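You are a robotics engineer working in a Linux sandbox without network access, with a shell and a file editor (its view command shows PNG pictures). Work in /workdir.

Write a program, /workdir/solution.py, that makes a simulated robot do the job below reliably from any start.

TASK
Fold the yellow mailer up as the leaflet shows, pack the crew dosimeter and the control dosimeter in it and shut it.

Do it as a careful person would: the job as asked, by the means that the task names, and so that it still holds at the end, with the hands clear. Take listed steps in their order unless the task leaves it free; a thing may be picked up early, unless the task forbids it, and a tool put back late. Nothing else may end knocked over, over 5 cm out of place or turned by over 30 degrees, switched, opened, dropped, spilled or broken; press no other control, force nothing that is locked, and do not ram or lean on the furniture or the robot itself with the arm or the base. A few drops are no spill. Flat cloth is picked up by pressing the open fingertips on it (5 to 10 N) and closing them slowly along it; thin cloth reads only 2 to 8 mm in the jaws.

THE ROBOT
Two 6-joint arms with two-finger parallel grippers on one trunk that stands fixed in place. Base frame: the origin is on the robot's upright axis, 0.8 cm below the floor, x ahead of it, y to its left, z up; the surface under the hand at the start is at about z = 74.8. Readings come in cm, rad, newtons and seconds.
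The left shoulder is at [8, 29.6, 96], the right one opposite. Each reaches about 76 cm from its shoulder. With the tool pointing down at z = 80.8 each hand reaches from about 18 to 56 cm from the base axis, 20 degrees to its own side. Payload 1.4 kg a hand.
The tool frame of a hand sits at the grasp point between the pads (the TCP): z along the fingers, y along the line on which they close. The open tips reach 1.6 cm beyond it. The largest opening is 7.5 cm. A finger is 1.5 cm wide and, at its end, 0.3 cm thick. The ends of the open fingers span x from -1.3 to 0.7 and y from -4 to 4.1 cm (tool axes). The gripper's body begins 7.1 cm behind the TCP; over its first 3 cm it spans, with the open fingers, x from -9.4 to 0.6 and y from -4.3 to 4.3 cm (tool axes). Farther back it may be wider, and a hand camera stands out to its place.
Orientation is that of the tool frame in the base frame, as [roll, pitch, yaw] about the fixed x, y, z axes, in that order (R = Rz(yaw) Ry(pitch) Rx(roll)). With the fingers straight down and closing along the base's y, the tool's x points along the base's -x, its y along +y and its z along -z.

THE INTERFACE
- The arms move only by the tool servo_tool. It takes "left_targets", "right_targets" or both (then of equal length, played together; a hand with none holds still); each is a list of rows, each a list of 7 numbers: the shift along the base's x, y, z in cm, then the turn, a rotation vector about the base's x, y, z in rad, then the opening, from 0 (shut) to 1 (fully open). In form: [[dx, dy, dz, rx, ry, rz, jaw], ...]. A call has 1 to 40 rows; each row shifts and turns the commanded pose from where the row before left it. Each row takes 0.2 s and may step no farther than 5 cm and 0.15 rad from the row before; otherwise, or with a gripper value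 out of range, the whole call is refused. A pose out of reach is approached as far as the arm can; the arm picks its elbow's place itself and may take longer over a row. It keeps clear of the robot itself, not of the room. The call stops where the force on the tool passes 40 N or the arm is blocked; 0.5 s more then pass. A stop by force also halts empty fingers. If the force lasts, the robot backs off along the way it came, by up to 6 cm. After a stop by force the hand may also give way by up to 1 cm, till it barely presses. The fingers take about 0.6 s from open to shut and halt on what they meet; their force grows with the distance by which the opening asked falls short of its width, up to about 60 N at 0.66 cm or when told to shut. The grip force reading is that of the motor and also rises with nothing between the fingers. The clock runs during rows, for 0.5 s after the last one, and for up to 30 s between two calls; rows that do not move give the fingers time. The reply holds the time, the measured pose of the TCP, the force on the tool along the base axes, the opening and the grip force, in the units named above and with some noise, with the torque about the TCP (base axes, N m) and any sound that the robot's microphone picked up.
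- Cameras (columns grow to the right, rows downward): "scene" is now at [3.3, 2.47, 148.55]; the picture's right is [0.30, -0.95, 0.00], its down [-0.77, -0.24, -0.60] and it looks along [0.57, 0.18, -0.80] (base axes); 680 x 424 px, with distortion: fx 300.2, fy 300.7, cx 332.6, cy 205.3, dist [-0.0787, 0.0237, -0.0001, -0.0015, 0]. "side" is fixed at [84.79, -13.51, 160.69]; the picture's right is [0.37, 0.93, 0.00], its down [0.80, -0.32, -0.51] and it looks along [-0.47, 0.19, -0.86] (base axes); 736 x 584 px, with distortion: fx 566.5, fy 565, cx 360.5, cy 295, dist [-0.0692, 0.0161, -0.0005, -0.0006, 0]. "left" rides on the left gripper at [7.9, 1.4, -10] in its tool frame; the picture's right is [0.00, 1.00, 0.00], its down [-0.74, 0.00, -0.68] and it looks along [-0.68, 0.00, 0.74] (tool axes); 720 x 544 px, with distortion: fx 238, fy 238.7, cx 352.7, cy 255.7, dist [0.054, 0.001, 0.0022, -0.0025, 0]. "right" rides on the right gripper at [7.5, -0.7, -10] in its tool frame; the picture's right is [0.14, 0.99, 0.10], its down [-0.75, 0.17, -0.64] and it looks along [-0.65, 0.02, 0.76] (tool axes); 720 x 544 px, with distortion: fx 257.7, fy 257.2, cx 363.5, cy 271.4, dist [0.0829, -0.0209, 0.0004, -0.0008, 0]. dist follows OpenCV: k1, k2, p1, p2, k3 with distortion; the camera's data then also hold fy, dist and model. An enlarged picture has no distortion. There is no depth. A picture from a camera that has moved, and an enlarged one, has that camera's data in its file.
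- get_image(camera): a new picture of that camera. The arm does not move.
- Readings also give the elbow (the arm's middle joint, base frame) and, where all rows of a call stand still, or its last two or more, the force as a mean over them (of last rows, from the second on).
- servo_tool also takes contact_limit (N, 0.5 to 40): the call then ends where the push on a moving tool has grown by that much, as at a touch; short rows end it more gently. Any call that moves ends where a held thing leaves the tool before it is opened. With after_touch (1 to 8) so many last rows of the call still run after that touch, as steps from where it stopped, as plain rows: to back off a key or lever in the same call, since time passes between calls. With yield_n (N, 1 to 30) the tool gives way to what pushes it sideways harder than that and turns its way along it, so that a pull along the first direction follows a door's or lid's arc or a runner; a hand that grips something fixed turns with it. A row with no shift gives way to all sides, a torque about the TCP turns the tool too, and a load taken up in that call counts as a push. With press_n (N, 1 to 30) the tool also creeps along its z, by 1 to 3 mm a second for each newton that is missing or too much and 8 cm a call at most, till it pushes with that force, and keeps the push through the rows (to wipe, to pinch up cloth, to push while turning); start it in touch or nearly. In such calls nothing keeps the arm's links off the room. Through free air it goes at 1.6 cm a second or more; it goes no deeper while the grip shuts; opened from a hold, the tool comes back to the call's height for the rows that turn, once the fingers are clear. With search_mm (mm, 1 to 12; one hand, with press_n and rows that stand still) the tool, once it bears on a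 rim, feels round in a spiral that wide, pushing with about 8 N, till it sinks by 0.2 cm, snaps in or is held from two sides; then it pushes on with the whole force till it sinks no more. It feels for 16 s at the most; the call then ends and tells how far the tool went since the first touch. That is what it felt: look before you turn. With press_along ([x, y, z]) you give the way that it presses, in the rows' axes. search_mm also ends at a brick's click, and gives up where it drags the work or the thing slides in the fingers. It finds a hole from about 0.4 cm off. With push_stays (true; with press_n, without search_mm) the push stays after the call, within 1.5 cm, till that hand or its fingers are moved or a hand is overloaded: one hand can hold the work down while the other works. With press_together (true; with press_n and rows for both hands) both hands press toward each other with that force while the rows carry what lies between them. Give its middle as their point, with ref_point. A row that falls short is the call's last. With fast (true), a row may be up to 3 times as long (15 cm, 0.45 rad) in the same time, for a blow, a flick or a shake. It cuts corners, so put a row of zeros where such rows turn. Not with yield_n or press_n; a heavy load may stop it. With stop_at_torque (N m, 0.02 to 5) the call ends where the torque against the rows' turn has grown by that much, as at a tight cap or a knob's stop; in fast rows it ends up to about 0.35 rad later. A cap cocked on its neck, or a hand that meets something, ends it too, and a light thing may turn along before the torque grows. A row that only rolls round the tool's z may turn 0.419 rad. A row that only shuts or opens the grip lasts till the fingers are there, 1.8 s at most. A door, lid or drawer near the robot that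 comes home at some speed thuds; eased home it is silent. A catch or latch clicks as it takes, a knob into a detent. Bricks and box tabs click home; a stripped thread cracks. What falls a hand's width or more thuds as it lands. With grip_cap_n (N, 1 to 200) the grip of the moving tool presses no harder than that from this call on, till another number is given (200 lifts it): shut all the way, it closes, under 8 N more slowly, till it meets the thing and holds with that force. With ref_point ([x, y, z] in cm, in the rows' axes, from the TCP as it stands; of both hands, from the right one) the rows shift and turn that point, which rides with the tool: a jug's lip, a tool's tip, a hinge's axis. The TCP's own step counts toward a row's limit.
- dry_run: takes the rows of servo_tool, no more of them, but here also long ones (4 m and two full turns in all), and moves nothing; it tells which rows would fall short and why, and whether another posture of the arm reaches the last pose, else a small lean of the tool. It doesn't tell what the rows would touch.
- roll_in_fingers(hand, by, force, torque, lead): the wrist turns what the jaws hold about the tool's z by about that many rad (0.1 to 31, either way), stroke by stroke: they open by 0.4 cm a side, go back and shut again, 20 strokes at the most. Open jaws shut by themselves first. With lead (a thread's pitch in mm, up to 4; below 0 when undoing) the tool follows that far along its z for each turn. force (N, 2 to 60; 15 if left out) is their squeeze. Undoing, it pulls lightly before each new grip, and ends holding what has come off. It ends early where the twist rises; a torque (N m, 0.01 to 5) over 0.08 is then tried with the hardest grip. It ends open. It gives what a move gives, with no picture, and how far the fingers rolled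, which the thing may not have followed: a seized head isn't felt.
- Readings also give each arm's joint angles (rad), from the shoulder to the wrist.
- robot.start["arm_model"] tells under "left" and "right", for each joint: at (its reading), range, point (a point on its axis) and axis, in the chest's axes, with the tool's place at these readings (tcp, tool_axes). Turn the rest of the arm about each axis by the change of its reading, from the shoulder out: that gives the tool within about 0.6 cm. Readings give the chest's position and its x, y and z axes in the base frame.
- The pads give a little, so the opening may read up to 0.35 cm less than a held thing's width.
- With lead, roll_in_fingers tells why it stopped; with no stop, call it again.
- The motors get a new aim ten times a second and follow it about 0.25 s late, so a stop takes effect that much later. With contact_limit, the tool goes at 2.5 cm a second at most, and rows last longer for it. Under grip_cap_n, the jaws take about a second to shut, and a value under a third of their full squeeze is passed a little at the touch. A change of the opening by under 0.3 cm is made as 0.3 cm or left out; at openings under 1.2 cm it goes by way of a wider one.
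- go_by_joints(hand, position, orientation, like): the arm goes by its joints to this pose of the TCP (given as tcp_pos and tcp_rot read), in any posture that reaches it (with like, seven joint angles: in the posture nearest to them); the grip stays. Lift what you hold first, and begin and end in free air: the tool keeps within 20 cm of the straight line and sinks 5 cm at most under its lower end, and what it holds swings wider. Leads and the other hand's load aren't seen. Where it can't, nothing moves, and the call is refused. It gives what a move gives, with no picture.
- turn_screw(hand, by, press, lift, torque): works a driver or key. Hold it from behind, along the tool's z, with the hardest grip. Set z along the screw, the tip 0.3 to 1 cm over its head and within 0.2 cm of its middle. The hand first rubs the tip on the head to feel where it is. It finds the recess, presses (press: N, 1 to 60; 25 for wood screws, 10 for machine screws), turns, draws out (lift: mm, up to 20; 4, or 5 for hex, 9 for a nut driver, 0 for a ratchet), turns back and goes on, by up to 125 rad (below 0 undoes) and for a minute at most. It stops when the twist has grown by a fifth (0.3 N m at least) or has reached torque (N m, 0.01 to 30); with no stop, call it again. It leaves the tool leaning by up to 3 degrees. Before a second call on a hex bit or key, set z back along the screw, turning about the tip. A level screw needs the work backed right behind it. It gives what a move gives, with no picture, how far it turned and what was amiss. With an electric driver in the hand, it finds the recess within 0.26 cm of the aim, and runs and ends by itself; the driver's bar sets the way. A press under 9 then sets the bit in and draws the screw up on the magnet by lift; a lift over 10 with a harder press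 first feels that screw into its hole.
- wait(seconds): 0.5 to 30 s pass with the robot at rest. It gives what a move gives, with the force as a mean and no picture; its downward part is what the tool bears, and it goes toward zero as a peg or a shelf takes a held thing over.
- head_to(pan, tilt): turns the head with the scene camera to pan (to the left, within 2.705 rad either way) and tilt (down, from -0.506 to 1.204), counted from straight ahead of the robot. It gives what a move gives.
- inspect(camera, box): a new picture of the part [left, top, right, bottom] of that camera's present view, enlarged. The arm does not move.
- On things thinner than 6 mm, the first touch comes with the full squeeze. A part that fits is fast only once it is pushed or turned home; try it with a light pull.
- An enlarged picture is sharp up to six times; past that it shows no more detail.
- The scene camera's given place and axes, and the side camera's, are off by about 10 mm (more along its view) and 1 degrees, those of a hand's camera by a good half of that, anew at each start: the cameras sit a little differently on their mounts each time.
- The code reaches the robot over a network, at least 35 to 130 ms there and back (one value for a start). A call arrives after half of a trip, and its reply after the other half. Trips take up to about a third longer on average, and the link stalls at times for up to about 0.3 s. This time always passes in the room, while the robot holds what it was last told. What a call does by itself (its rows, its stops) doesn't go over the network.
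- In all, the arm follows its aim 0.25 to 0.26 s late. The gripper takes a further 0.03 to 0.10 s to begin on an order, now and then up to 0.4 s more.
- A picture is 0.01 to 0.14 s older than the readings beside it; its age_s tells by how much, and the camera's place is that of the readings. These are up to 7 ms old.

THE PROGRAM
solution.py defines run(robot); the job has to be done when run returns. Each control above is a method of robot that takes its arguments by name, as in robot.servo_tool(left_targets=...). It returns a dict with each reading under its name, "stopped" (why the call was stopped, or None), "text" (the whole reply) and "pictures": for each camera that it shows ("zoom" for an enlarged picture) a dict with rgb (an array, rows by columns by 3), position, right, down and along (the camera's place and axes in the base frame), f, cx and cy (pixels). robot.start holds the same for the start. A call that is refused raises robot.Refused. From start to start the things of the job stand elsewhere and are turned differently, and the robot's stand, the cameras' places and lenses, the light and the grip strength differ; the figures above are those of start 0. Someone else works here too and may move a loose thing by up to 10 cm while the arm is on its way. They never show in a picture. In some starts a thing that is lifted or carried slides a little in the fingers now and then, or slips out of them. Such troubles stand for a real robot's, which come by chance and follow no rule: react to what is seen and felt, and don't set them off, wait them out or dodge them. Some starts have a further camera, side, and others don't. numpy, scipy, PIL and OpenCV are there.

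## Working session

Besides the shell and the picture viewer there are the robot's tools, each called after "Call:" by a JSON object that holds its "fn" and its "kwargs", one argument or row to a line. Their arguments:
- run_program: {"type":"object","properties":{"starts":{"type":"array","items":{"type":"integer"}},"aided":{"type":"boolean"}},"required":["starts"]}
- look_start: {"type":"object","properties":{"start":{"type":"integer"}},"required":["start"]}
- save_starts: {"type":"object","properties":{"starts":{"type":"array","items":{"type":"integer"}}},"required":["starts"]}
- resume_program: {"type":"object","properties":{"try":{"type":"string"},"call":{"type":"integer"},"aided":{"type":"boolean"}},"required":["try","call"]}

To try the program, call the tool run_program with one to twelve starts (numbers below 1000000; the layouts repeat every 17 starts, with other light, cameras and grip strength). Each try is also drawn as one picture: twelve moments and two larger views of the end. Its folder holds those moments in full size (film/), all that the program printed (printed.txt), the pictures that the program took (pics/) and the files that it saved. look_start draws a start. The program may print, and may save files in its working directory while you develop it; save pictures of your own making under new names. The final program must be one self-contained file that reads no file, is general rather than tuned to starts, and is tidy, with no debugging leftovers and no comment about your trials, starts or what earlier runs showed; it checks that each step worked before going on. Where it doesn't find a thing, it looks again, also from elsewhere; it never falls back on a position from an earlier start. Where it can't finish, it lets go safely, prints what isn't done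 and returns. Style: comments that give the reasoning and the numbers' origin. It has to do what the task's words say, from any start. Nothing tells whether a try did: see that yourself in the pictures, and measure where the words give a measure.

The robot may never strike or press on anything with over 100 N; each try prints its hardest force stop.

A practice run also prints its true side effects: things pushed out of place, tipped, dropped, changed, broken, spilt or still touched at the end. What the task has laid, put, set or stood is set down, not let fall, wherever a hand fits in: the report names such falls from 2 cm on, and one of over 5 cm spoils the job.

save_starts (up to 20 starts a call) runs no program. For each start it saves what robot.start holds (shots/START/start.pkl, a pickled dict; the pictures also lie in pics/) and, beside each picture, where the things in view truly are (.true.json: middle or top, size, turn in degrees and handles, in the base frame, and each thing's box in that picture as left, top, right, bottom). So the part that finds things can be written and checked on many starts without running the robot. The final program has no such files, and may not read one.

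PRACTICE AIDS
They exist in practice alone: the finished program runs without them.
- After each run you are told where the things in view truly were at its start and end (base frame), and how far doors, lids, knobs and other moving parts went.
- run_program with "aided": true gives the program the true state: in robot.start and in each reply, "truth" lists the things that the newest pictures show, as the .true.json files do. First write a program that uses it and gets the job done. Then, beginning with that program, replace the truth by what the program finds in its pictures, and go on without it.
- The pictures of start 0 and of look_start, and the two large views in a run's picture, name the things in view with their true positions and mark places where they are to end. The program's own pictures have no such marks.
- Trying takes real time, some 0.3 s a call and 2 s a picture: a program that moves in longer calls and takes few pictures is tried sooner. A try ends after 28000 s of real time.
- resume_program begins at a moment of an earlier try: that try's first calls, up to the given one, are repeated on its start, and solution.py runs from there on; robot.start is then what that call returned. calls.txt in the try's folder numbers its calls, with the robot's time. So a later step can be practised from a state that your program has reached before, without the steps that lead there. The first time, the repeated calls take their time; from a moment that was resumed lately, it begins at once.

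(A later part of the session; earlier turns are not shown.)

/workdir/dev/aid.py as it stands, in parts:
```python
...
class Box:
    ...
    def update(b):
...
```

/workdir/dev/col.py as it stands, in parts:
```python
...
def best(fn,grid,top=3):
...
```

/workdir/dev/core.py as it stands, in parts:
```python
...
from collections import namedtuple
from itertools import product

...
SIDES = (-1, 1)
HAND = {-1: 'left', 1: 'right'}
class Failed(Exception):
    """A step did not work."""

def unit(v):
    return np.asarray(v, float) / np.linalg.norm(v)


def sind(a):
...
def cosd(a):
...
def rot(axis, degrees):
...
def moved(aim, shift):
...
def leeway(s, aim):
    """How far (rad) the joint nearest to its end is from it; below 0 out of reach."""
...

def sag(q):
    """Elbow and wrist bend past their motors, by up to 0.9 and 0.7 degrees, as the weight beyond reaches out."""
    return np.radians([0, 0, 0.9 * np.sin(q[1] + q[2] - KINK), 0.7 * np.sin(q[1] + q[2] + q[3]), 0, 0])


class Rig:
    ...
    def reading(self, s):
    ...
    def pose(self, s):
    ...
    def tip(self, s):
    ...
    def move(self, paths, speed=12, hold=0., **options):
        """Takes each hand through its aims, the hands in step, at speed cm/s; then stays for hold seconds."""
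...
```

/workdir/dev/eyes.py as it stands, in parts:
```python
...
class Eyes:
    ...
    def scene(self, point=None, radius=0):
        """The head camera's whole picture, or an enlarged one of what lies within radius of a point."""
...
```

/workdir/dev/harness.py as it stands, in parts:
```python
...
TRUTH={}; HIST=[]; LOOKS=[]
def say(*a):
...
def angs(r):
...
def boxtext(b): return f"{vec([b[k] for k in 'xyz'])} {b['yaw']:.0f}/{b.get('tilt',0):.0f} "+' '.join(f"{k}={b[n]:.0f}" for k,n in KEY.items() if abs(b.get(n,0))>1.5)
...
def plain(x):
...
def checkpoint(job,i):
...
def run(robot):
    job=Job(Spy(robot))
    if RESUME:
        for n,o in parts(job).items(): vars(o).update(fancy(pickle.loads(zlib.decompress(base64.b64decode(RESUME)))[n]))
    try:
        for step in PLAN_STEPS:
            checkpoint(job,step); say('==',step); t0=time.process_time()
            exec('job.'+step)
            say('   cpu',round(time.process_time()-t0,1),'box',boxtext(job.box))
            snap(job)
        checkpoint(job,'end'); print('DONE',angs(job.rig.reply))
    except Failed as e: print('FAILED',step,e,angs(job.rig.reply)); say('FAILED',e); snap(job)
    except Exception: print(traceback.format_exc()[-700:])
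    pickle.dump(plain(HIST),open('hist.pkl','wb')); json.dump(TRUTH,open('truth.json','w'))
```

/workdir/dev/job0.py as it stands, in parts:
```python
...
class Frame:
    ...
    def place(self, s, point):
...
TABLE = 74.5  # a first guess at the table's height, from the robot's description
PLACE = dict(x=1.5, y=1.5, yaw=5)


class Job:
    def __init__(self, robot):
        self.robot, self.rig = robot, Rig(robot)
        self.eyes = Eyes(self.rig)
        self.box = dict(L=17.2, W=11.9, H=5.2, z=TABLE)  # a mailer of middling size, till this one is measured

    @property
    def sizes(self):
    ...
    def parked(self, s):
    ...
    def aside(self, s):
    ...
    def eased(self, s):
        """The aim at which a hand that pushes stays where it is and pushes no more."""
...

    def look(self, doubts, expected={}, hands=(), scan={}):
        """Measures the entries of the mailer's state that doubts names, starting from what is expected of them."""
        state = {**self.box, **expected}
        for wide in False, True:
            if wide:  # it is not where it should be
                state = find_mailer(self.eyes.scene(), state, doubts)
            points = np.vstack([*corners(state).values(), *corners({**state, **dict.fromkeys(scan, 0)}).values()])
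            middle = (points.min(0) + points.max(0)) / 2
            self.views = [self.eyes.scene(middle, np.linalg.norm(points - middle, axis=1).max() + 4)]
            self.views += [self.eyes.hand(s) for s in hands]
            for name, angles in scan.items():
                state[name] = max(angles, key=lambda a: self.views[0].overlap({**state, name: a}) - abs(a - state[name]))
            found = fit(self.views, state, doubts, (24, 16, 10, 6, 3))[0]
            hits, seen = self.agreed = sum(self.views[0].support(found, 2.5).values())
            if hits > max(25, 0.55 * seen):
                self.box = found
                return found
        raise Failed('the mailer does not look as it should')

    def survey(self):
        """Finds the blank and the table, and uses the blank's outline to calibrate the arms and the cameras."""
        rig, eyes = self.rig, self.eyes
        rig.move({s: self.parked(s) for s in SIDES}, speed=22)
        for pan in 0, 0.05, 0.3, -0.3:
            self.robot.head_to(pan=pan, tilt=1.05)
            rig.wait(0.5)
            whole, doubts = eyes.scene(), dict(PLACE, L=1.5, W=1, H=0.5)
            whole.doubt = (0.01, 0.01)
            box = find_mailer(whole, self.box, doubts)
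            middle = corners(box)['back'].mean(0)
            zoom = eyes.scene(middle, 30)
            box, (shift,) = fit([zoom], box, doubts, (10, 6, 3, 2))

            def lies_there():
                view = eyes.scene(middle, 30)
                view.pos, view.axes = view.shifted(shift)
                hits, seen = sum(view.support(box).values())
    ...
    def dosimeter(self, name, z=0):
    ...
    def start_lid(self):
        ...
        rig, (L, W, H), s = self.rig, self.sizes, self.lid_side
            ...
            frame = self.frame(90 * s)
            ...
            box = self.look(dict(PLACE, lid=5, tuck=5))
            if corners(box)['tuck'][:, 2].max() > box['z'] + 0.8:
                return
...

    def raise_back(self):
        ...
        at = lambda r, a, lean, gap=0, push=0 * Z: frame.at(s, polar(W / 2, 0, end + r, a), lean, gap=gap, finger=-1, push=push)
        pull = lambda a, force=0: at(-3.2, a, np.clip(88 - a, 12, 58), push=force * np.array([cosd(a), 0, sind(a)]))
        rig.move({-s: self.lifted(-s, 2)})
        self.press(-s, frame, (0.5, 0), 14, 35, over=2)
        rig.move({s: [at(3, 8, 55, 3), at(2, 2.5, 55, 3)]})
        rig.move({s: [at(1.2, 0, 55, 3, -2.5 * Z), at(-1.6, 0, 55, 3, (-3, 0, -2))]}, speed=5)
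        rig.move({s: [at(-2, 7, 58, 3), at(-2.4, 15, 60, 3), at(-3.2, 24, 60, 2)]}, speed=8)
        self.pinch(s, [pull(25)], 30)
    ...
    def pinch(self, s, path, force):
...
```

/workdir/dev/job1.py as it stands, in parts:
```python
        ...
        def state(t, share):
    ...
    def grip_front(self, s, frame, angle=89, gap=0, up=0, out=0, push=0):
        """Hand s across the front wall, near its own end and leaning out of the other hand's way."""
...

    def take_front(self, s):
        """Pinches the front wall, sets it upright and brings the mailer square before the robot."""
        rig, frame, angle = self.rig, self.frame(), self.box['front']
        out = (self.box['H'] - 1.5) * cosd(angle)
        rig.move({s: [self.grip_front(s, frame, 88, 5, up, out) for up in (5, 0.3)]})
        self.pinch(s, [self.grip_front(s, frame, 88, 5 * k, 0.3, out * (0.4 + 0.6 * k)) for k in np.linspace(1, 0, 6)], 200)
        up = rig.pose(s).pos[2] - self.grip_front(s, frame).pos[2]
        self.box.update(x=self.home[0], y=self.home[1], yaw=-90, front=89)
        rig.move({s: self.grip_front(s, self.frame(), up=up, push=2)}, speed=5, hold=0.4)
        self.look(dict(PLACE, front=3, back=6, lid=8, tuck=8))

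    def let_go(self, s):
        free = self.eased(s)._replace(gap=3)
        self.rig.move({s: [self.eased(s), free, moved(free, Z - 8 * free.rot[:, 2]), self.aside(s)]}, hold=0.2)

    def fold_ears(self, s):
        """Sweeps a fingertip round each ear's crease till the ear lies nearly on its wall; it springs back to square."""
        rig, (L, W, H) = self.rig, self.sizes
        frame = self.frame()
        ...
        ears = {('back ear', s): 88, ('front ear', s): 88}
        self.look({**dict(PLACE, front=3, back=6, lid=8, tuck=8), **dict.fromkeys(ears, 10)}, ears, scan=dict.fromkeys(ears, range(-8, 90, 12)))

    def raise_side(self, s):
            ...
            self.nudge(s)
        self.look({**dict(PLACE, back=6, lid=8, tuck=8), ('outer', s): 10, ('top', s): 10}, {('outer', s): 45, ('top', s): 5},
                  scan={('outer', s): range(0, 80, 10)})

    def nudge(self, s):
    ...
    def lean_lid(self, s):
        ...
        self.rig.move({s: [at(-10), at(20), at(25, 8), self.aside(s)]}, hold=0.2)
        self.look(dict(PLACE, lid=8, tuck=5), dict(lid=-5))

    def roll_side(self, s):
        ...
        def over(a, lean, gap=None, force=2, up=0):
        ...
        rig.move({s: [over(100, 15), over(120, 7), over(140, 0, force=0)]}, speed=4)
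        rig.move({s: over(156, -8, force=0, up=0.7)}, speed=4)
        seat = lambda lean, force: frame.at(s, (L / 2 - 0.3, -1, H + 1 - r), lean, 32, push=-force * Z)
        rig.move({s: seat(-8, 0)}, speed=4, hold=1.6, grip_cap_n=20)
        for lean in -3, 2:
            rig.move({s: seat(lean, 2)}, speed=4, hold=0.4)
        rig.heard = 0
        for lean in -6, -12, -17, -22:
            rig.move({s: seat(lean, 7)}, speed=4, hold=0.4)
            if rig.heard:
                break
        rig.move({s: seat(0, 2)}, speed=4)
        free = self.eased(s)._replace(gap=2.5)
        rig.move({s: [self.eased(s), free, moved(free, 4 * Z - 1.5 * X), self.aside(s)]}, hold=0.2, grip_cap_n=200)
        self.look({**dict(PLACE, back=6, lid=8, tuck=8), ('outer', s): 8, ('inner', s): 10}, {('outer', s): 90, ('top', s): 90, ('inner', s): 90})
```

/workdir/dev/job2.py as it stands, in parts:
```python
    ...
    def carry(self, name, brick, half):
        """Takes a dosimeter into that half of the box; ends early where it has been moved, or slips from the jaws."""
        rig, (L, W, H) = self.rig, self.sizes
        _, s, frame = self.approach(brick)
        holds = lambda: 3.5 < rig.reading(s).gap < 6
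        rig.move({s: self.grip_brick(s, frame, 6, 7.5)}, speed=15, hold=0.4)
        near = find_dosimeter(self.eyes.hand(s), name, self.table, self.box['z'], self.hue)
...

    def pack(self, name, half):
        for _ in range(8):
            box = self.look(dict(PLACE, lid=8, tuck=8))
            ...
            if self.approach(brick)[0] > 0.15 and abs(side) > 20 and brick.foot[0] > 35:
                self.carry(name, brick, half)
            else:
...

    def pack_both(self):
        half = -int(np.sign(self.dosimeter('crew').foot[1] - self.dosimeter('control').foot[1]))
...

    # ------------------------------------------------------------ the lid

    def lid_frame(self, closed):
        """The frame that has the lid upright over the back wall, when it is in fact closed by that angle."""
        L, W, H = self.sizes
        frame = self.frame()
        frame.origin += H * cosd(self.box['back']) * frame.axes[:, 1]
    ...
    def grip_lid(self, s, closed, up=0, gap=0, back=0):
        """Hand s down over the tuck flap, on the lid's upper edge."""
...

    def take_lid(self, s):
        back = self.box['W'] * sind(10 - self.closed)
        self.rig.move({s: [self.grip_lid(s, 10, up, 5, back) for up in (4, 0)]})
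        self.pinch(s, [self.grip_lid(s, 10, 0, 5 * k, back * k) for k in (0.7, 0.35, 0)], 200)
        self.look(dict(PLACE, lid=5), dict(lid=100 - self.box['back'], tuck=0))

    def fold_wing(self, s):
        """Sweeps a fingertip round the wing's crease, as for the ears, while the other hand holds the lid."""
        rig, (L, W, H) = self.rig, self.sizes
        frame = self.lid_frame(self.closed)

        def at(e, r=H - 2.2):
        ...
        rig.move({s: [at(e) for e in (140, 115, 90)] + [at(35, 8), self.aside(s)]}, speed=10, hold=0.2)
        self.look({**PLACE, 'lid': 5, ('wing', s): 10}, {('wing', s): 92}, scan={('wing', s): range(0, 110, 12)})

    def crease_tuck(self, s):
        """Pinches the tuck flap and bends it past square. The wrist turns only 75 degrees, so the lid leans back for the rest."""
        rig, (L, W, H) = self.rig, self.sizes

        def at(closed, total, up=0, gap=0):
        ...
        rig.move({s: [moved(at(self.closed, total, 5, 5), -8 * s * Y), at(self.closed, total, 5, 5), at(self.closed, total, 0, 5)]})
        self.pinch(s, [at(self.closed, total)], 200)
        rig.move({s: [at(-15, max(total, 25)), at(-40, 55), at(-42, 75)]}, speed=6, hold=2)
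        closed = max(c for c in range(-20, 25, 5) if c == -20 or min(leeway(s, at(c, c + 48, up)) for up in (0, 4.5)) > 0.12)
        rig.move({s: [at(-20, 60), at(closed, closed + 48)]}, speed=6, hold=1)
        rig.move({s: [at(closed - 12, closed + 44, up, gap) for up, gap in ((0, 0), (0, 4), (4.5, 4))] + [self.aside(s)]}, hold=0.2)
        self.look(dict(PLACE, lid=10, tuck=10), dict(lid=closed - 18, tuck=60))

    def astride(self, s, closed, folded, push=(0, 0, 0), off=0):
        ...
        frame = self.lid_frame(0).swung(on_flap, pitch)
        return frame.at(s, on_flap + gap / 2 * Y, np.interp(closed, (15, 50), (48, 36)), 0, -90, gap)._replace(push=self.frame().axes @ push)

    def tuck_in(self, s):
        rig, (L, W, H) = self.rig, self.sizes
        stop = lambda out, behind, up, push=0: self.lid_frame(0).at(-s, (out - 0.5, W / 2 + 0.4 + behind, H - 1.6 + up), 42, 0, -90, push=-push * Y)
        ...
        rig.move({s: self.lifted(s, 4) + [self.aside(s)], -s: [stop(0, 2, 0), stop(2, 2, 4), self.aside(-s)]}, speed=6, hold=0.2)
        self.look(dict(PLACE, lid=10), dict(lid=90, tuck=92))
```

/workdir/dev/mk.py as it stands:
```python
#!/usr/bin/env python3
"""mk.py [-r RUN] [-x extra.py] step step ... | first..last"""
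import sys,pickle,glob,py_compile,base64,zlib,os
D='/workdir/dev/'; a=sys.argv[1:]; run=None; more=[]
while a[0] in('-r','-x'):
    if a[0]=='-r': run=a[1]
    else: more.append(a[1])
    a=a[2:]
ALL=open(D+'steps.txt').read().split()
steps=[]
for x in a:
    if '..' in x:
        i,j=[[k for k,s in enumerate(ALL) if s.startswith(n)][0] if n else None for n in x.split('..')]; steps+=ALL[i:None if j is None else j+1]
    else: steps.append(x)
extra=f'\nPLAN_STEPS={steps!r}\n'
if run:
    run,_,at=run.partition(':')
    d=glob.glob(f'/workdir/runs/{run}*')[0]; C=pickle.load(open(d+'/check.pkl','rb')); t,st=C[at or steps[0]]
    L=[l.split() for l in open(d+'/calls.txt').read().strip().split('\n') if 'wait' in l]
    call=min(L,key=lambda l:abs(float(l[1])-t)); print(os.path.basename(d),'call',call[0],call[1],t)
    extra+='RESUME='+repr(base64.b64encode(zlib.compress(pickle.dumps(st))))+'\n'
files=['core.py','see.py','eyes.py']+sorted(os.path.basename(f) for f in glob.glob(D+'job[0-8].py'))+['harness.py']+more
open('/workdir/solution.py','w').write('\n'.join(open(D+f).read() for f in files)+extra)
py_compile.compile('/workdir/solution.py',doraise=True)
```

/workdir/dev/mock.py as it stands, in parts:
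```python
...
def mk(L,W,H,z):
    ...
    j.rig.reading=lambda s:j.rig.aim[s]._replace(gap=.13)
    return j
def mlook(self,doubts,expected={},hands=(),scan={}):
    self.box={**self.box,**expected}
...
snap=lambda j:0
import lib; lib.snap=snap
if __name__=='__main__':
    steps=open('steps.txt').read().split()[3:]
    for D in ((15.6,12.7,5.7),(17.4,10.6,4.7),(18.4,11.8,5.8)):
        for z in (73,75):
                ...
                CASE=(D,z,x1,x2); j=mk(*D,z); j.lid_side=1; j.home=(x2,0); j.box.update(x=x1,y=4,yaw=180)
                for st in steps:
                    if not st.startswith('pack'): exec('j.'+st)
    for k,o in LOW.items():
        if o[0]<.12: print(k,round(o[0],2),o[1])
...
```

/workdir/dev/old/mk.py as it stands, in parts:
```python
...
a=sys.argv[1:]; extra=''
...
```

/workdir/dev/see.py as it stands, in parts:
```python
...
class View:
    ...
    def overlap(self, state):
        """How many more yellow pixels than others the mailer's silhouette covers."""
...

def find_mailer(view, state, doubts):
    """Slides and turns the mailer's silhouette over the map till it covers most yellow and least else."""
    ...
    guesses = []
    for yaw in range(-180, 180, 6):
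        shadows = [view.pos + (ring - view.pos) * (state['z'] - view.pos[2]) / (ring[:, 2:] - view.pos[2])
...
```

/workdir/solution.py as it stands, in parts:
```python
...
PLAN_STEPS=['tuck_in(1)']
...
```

Call:
{"fn": "resume_program", "kwargs": {
  "try": "065_start17",
  "call": 339,
  "aided": true
}}

```text
start 17: the program ran to its end; ended at 671 s after 4 calls; force stops 1, the hardest at 44 N; side effects: none; picture: runs/066_start17/film.png
truly, at the start (base frame, cm): yellow mailer middle [38.9, 10.6, 74.9], turned -24.0 degrees; crew dosimeter middle [29.8, 34.0, 75.7], turned -125.0 degrees; yellow mailer inside top [39.1, 11.0, 75.0], turned -24.0 degrees; control dosimeter middle [36.5, -17.2, 75.7], turned 42.0 degrees; yellow mailer front wall middle [35.5, 3.0, 74.9], turned to 0.0 degrees (shut 90.0, open 0.0); yellow mailer left front ear middle [24.8, 7.9, 74.9], turned to -0.0 degrees (shut 90.0, open 0.0); yellow mailer left back ear middle [31.5, 22.9, 74.9], turned to 0.0 degrees (shut 90.0, open 0.0); yellow mailer left lid wing middle [36.2, 30.3, 74.9], turned to 0.0 degrees (shut 90.0, open 0.0); yellow mailer left outer wall middle [28.0, 15.5, 74.9], turned to -0.0 degrees (shut 90.0, open 0.0); yellow mailer left wall top middle [25.5, 16.6, 74.9], turned to 0.0 degrees (shut 90.0, open 0.0); yellow mailer right front ear middle [46.3, -1.7, 74.9], turned to -0.0 degrees (shut 90.0, open 0.0); yellow mailer left inner wall middle [23.1, 17.7, 74.9], turned to 0.0 degrees (shut 90.0, open 0.0); yellow mailer back wall middle [42.3, 18.3, 74.9], turned to -0.0 degrees (shut 90.0, open 0.0); yellow mailer lid middle [45.7, 25.8, 74.9], turned to -0.0 degrees (shut 90.0, open 0.0); yellow mailer right outer wall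 middle [49.8, 5.8, 74.9], turned to 0.0 degrees (shut 90.0, open 0.0); yellow mailer tuck flap middle [48.9, 33.1, 74.9], turned to -0.0 degrees (shut 90.0, open 0.0)
truly, at the end (base frame, cm): yellow mailer middle [23.2, 16.2, 82.3], turned -110.0 degrees; crew dosimeter middle [28.1, 39.4, 75.7], turned -173.0 degrees; yellow mailer inside top [23.1, 16.2, 81.9], turned -110.0 degrees; control dosimeter middle [50.0, -9.0, 75.7], turned 5.0 degrees; yellow mailer right lid wing middle [27.0, 3.8, 74.9], turned to 0.1 degrees (shut 90.0, open 0.0); yellow mailer right wall top middle [24.3, 6.1, 80.0], turned to 86.9 degrees (shut 90.0, open 0.0); yellow mailer tuck flap middle [37.7, 11.1, 75.3], turned to 11.8 degrees (shut 90.0, open 0.0); yellow mailer right inner wall middle [22.3, 7.0, 81.1], turned to 93.2 degrees (shut 90.0, open 0.0); yellow mailer right outer wall middle [22.1, 6.6, 81.2], turned to 89.5 degrees (shut 90.0, open 0.0); yellow mailer right front ear middle [23.5, 6.3, 84.2], turned to 89.5 degrees (shut 90.0, open 0.0); yellow mailer lid middle [30.3, 13.7, 74.9], turned to 26.5 degrees (shut 90.0, open 0.0); yellow mailer right back ear middle [20.6, 7.4, 78.3], turned to 89.5 degrees (shut 90.0, open 0.0); yellow mailer front wall middle [27.8, 14.6, 86.5], turned to 89.9 degrees (shut 90.0, open 0.0); yellow mailer back wall middle [22.7, 16.4, 76.0], turned to 90.7 degrees (shut 90.0, open 0.0); yellow mailer left wall top middle [30.4, 23.4, 80.1], turned to 87.7 degrees (shut 90.0, open 0.0); yellow mailer left lid wing middle [34.0, 23.4, 74.9], turned to -0.1 degrees (shut 90.0, open 0.0)
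truly, parts that move: yellow mailer front wall turns from 90 (shut) to 0 (open) degrees: 0 at the start, 0 to 89.9 on the way, 89.9 at the end; yellow mailer left front ear turns from 90 (shut) to 0 (open) degrees: -0 at the start, -0 to -0 on the way, -0 at the end; yellow mailer left back ear turns from 90 (shut) to 0 (open) degrees: 0 at the start, 0 to 89.7 on the way, 89.5 at the end; yellow mailer left lid wing turns from 90 (shut) to 0 (open) degrees: 0 at the start, -3.3 to 0.4 on the way, -0.1 at the end; yellow mailer left outer wall turns from 90 (shut) to 0 (open) degrees: -0 at the start, -0 to 89.5 on the way, 89.5 at the end; yellow mailer left wall top turns from 90 (shut) to 0 (open) degrees: 0 at the start, 0 to 88.2 on the way, 87.7 at the end; yellow mailer right front ear turns from 90 (shut) to 0 (open) degrees: -0 at the start, -0 to 89.5 on the way, 89.5 at the end; yellow mailer left inner wall turns from 90 (shut) to 0 (open) degrees: 0 at the start, 0 to 92.1 on the way, 91.8 at the end
FAILED tuck_in(1) a move fell short (out of reach) [23.2 16.2 82.3] -110/117 F=90 B=91 lid=26 tuck=12 lT=88 lI=92 rbe=90 rO=90 rT=87 rI=93
```

```bash
cd /workdir/dev && python3 - <<'E'
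import re
def sub(f,a,b):
    s=open(f).read(); assert s.count(a)==1,(f,a,s.count(a)); open(f,'w').write(s.replace(a,b))
def between(f,a,b,new):
    s=open(f).read(); i=s.index(a); j=s.index(b,i) if b else len(s); open(f,'w').write(s[:i]+new+s[j:])
open('ed.py','w').write('''def sub(f,a,b):
    s=open(f).read(); assert s.count(a)==1,(f,a,s.count(a)); open(f,'w').write(s.replace(a,b))
def span(f,a,b,new):
    s=open(f).read(); i=s.index(a); j=s.index(b,i) if b else len(s); open(f,'w').write(s[:i]+new+s[j:])
''')
sub('core.py','''def sag(q):''','''def reachable(s, aims):
    """The first of these aims that leaves room for the joints' offsets (up to 0.07 rad) and for a push, or else the best."""
    return max(aims, key=lambda aim: min(leeway(s, aim), 0.14))


def sag(q):''')
sub('core.py','''def unit(v):''','''def require(condition, otherwise):
    if not condition:
        raise Failed(otherwise)


def unit(v):''')
sub('see.py','def find_mailer(view, state, doubts):','def find_mailer(view, state, doubts, yaws):')
sub('see.py','for yaw in range(-180, 180, 6):','for yaw in yaws:')
sub('job0.py','find_mailer(self.eyes.scene(), state, doubts)',"find_mailer(self.eyes.scene(), state, doubts, state['yaw'] + np.arange(-60, 61, 6))")
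sub('job0.py','find_mailer(whole, self.box, doubts)',"find_mailer(whole, self.box, doubts, range(-180, 180, 6))")
sub('job0.py',"key=lambda a: self.views[0].overlap({**state, name: a}) - abs(a - state[name]))","key=lambda a: sum(view.overlap({**state, name: a}) for view in self.views) - abs(a - state[name]))")
sub('job0.py',"PLACE = dict(x=1.5, y=1.5, yaw=5)\n","""CARD = 0.06  # the jaws read 0.1 or more on the card, and 0 when squeezed shut on nothing
# By how much the entries of the mailer's state may have changed since the last look, while it is flat and once its walls stand.
PLACE = dict(x=1.5, y=1.5, yaw=5)
STANDING = dict(PLACE, front=3, back=6, lid=8, tuck=8)
""")
sub('job0.py',"till this one is measured\n","till this one is measured\n        self.held = None  # the hand that holds the mailer, and by what\n")
sub('job0.py',"    def look(self, doubts",'''    def withdraw(self, s):
        """Opens a hand and draws it back along its fingers."""
        free = self.eased(s)._replace(gap=max(3, self.rig.reading(s).gap))
        back = reachable(s, [moved(free, 0.12 * by * Z - by * free.rot[:, 2]) for by in (8, 6, 4, 0)])
        self.rig.move({s: [self.eased(s), free, back, self.aside(s)]}, hold=0.2)

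    def let_go(self):
        if self.held:
            self.withdraw(self.held[0])
        self.held = None

    def stand_back(self):
        """Takes both hands off the work, the one that holds it last."""
        for s in sorted(SIDES, key=lambda s: bool(self.held) and s == self.held[0]):
            for _ in range(3):
                with suppress(Failed, self.robot.Refused):
                    self.withdraw(s)
                    break
        self.held = None

    def look(self, doubts''')
sub('core.py',"from itertools","from contextlib import suppress\nfrom itertools")
# raise_back
sub('job0.py','''        pull = lambda a, force=0: at(-3.2, a, np.clip(88 - a, 12, 58), push=force * np.array([cosd(a), 0, sind(a)]))
''','''        pull = lambda a, force=0: reachable(s, [at(-3.2, a, np.clip(88 - a, least, 58), push=force * np.array([cosd(a), 0, sind(a)]))
                                                for least in (12, 18, 24)])
''')
sub('job0.py','''        rig.move({s: [at(1.2, 0, 55, 3, -2.5 * Z), at(-1.6, 0, 55, 3, (-3, 0, -2))]}, speed=5)
''','''        # A finger that is pushed over the table tip first jams on it. So it only feels for the table, and goes in just above.
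        rig.move({s: at(1.2, 0, 55, 3, -2 * Z)}, speed=4, hold=0.2)
        skim = (frame.place(s, rig.tip(s))[2] - 1.5 * sind(55) + 0.3) * Z
        rig.move({s: [moved(at(r, 0, 55, 3), skim) for r in (1.8, -1.6)]}, speed=5)
''')
sub('job0.py',"box['z'] + 0.8:","box['z'] + 0.9:")
# holder
between('job1.py',"    def take_front(self, s):","    def fold_ears",'''    def take_front(self, s):
        """Pinches the front wall, sets it upright and brings the mailer square before the robot."""
        rig = self.rig
        if self.held == (s, 'front') and rig.reading(s).gap > CARD:
            return
        self.let_go()
        box = self.look(dict(STANDING, front=12))
        frame, out = self.frame(), (box['H'] - 1.5) * cosd(box['front'])
        rig.move({s: [self.grip_front(s, frame, 88, 5, up, out) for up in (5, 0.3)]})
        self.pinch(s, [self.grip_front(s, frame, 88, 5 * k, 0.3, out * (0.4 + 0.6 * k)) for k in np.linspace(1, 0, 6)], 200)
        require(CARD < rig.reading(s).gap < 1, 'the front wall is not in the jaws')
        self.held, up = (s, 'front'), rig.pose(s).pos[2] - self.grip_front(s, frame).pos[2]
        self.box.update(x=self.home[0], y=self.home[1], yaw=-90, front=89)
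        rig.move({s: self.grip_front(s, self.frame(), up=up, push=2)}, speed=5, hold=0.4)
        box = self.look(STANDING)
        require(np.hypot(box['x'] - self.home[0], box['y'] - self.home[1]) < 3, 'the mailer has not come along')

''')
sub('job1.py','''        rig, (L, W, H) = self.rig, self.sizes
        frame = self.frame()

        def back(e''','''        self.take_front(-s)
        rig, (L, W, H), frame = self.rig, self.sizes, self.frame()

        def back(e''')
sub('job1.py','''        self.look({**dict(PLACE, front=3, back=6, lid=8, tuck=8), **dict.fromkeys(ears, 10)}, ears, scan=dict.fromkeys(ears, range(-8, 90, 12)))
''','''        box = self.look({**STANDING, **dict.fromkeys(ears, 10)}, ears, scan=dict.fromkeys(ears, range(-8, 90, 12)))
        require(min(box[ear] for ear in ears) > 65, f'a {HAND[s]} ear does not stay folded')
''')
sub('job1.py','''        rig, (L, W, H) = self.rig, self.sizes
        frame, held, end''','''        self.take_front(-s)
        rig, (L, W, H) = self.rig, self.sizes
        frame, held, end''')
sub('job1.py','''        self.look({**dict(PLACE, back=6, lid=8, tuck=8), ('outer', s): 10, ('top', s): 10}, {('outer', s): 45, ('top', s): 5},
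                  scan={('outer', s): range(0, 80, 10)})
''','''        box = self.look({**STANDING, ('outer', s): 10, ('top', s): 10}, {('outer', s): 45, ('top', s): 5}, scan={('outer', s): range(0, 80, 10)})
        require(box['outer', s] > 28, f'the {HAND[s]} side flap does not stay up')
''')
sub('job1.py','''        L, W, H = self.sizes
        at = lambda a, out=0''','''        self.take_front(-s)
        L, W, H = self.sizes
        at = lambda a, out=0''')
sub('job1.py','''        self.look(dict(PLACE, lid=8, tuck=5), dict(lid=-5))
''','''        self.look(dict(PLACE, lid=8, tuck=5), dict(back=89, lid=-5))
        require(self.closed < 5, 'the lid still leans over the box')
''')
sub('job1.py','''        rig, (L, W, H) = self.rig, self.sizes
        frame, r = self.frame(), H - 1.8
''','''        self.take_front(-s)
        rig, (L, W, H) = self.rig, self.sizes
        frame, r = self.frame(), H - 1.8
''')
between('job1.py',"        rig.move({s: over(156, -8, force=0, up=0.7)}, speed=4)",None,'''        seat = lambda lean, force: frame.at(s, (L / 2 - 0.3, -1, H + 1 - r), lean, 32, push=-force * Z)
        rig.heard = 0
        # The tabs scrape on the floor short of their slots. Pinched leaning inward and then straightened,
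        # the double wall lifts them over it; leaned inward again and pressed, it drives them in with a click.
        for inward in -8, -12, -16:
            rig.move({s: over(156, inward, force=0, up=0.7)}, speed=4)
            rig.move({s: seat(inward, 0)}, speed=4, hold=1.6, grip_cap_n=20)
            for lean in -3, 2, 7:
                if lean < 7 or rig.reading(s).gap > 0.9:  # the two walls are 0.6 thick together
                    rig.move({s: seat(lean, 2)}, speed=4, hold=0.4)
            for lean in -6, -12, -17, -22:
                if rig.heard < 2:
                    rig.move({s: seat(lean, 7)}, speed=4, hold=0.4)
            if rig.heard:
                break
        rig.move({s: seat(0, 2)}, speed=4)
        free = self.eased(s)._replace(gap=2.5)
        rig.move({s: [self.eased(s), free, moved(free, 4 * Z - 1.5 * X), self.aside(s)]}, hold=0.2, grip_cap_n=200)
        walls = {(name, s): 90 if rig.heard else 45 for name in ('outer', 'top', 'inner')}
        box = self.look({**STANDING, ('outer', s): 8, ('inner', s): 10}, walls, scan={('outer', s): (45, 60, 75, 90)})
        require(box['outer', s] > 78, f'the {HAND[s]} tabs are not in their slots')

''')
# packing and lid
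sub('job2.py','''    def pack(self, name, half):
        for _ in range(8):''','''    def pack(self, name):
        self.let_go()
        if not self.halves:
            half = 1 if self.dosimeter('crew').foot[1] < self.dosimeter('control').foot[1] else -1
            self.halves = dict(crew=half, control=-half)
        for _ in range(8):''')
sub('job2.py',"self.carry(name, brick, half)","self.carry(name, brick, self.halves[name])")
sub('job0.py',"by what\n","by what\n        self.halves = None  # the half of the box for each dosimeter\n")
between('job2.py',"    def pack_both(self):","    # ------------------------------------------------------------ the lid","")
between('job2.py',"    def take_lid(self, s):","    def fold_wing",'''    def take_lid(self, s):
        self.let_go()
        self.look(dict(PLACE, lid=8, tuck=5), dict(back=89, front=90))
        back = self.box['W'] * sind(10 - self.closed)
        self.rig.move({s: [self.grip_lid(s, 10, up, 5, back) for up in (4, 0)]})
        self.pinch(s, [self.grip_lid(s, 10, 0, 5 * k, back * k) for k in (0.7, 0.35, 0)], 200)
        require(self.rig.reading(s).gap > CARD, 'the lid is not in the jaws')
        self.held = s, 'lid'
        self.look(dict(PLACE, lid=5), dict(lid=11, tuck=0))

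''')
sub('job2.py','''        rig, (L, W, H) = self.rig, self.sizes
        frame = self.lid_frame(self.closed)
''','''        self.take_lid(-s)
        rig, (L, W, H), frame = self.rig, self.sizes, self.lid_frame(self.closed)
''')
sub('job2.py','''        self.look({**PLACE, 'lid': 5, ('wing', s): 10}, {('wing', s): 92}, scan={('wing', s): range(0, 110, 12)})
''','''        box = self.look({**PLACE, 'lid': 5, ('wing', s): 10}, {('wing', s): 92}, scan={('wing', s): range(0, 110, 12)})
        require(box['wing', s] > 75, f'the {HAND[s]} wing does not stay folded')
''')
sub('job2.py','''for the rest."""
''','''for the rest."""
        self.take_front(-s)
''')
sub('job2.py','''        self.pinch(s, [at(self.closed, total)], 200)
''','''        self.pinch(s, [at(self.closed, total)], 200)
        require(rig.reading(s).gap > CARD, 'the tuck flap is not in the jaws')
''')
sub('job2.py','''        self.look(dict(PLACE, lid=10, tuck=10), dict(lid=closed - 18, tuck=60))
''','''        box = self.look(dict(PLACE, lid=10, tuck=10), dict(back=89, lid=closed - 18, tuck=60), scan=dict(tuck=(0, 30, 60)))
        require(box['tuck'] > 45, 'the tuck flap does not stay folded')
''')
sub('job2.py','''        return frame.at(s, on_flap + gap / 2 * Y, np.interp(closed, (15, 50), (48, 36)), 0, -90, gap)._replace(push=self.frame().axes @ push)
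''','''        aim = reachable(s, [frame.at(s, on_flap + gap / 2 * Y, lean, 0, -90, gap) for lean in range(36, 67, 6)])
        return aim._replace(push=self.frame().axes @ push)
''')
sub('job2.py','''    def tuck_in(self, s):
''','''    def view_lid(self, s):
        """Measures the lid with a hand's camera from the side: from above, a half open lid has the outline of a shut one."""
        self.rig.move({s: self.frame().at(s, (self.box['L'] / 2 + 12, 0, 5), 32, 0, -90, 7.5)}, hold=0.4)
        return self.look(dict(PLACE, lid=10, tuck=12), hands=[s], scan=dict(lid=range(-10, 91, 10), tuck=(30, 60, 90)))

    def tuck_in(self, s):
        self.let_go()
        self.view_lid(-s)
''')
sub('job2.py','''        self.look(dict(PLACE, lid=10), dict(lid=90, tuck=92))
''','''        self.box.update(lid=90, tuck=90)
        self.view_lid(-s)
        require(self.closed > 84, 'the lid does not stay shut')
        rig.move({s: self.parked(s) for s in SIDES})
''')
open('job3.py','w').write('''
STEPS = [('find the mailer', Job.survey), ('make room', Job.make_room), ('slide the blank within reach', Job.slide),
         ('lift the lid', Job.start_lid), ('raise the back wall', Job.raise_back), ('fold the front and back walls', Job.fold_walls),
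         ('turn the mailer round', Job.turn_round), ('fold the right ears', Job.fold_ears, 1), ('fold the left ears', Job.fold_ears, -1),
         ('raise the left wall', Job.raise_side, -1), ('lock the left wall', Job.roll_side, -1), ('lean the lid back', Job.lean_lid, 1),
         ('raise the right wall', Job.raise_side, 1), ('lock the right wall', Job.roll_side, 1),
         ('pack the crew dosimeter', Job.pack, 'crew'), ('pack the control dosimeter', Job.pack, 'control'),
         ('fold the right wing', Job.fold_wing, 1), ('fold the left wing', Job.fold_wing, -1),
         ('fold the tuck flap', Job.crease_tuck, 1), ('shut the lid', Job.tuck_in, 1)]
''')
between('harness.py',"    try:\n        for step in PLAN_STEPS",None,'''    notes=[]
    try:
        for what,fn,*args in STEPS[FIRST:LAST]:
            step=fn.__name__+''.join(map(str,args))
            checkpoint(job,step); say('==',step); t0=time.process_time()
            for k in range(3):
                try: fn(job,*args); break
                except Failed as e:
                    say('RETRY',e); notes.append(f'{step}: {e}'); snap(job); job.stand_back()
                    if k==2: raise
            say('   cpu',round(time.process_time()-t0,1),'box',boxtext(job.box))
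            snap(job)
        checkpoint(job,'end'); print('DONE',angs(job.rig.reply),notes)
    except Failed as e: print('FAILED',angs(job.rig.reply),notes); say('FAILED',e); snap(job)
    except Exception: print(traceback.format_exc()[-700:])
    pickle.dump(plain(HIST),open('hist.pkl','wb')); json.dump(TRUTH,open('truth.json','w'))
''')
open('mk.py','w').write('''#!/usr/bin/env python3
"""mk.py [-r RUN] first..last"""
import sys,pickle,glob,py_compile,base64,zlib,os
sys.path.insert(0,'/workdir/dev')
from lib import STEPS
D='/workdir/dev/'; a=sys.argv[1:]; run=None
if a[0]=='-r': run=a[1]; a=a[2:]
ALL=[f.__name__+''.join(map(str,x)) for _,f,*x in STEPS]
i,j=[[k for k,s in enumerate(ALL) if s.startswith(n)][0] if n else None for n in a[0].split('..')]
extra=f'\\nFIRST,LAST={i},{None if j is None else j+1}\\n'
if run:
    d=glob.glob(f'/workdir/runs/{run}')[0]; C=pickle.load(open(d+'/check.pkl','rb')); t,st=C[ALL[i]]
    L=[l.split() for l in open(d+'/calls.txt').read().strip().split('\\n') if 'wait' in l]
    call=min(L,key=lambda l:abs(float(l[1])-t)); print(os.path.basename(d),'call',call[0],call[1],t)
    extra+='RESUME='+repr(base64.b64encode(zlib.compress(pickle.dumps(st))))+'\\n'
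files=['core.py','see.py','eyes.py']+sorted(os.path.basename(f) for f in glob.glob(D+'job[0-8].py'))+['harness.py']
open('/workdir/solution.py','w').write('\\n'.join(open(D+f).read() for f in files)+extra)
py_compile.compile('/workdir/solution.py',doraise=True)
''')
sub('mock.py',"    steps=open('steps.txt').read().split()[3:]\n","")
sub('mock.py',"""                for st in steps:
                    if not st.startswith('pack'): exec('j.'+st)
""","""                for w,f,*a in STEPS[3:]:
                    if not w.startswith('pack'): f(j,*a)
""")
sub('mock.py',"    return j\n","    j.held=None\n    return j\n")
sub('mock.py',"lib.snap=snap","lib.snap=snap; lib.require=lambda *a:0")
E
python3 mock.py; python3 mk.py ..
```

```text
fold_walls:17 0.1 (((18.4, 11.8, 5.8), 75, 35, 37), -1, array([0.71, 1.17, 0.92, 1.44, 1.99, 0.79]))
tuck_in:7 0.06 (((18.4, 11.8, 5.8), 75, 41, 44), 1, array([ 0.16,  0.85,  0.72,  1.48,  0.73, -1.33]))
```

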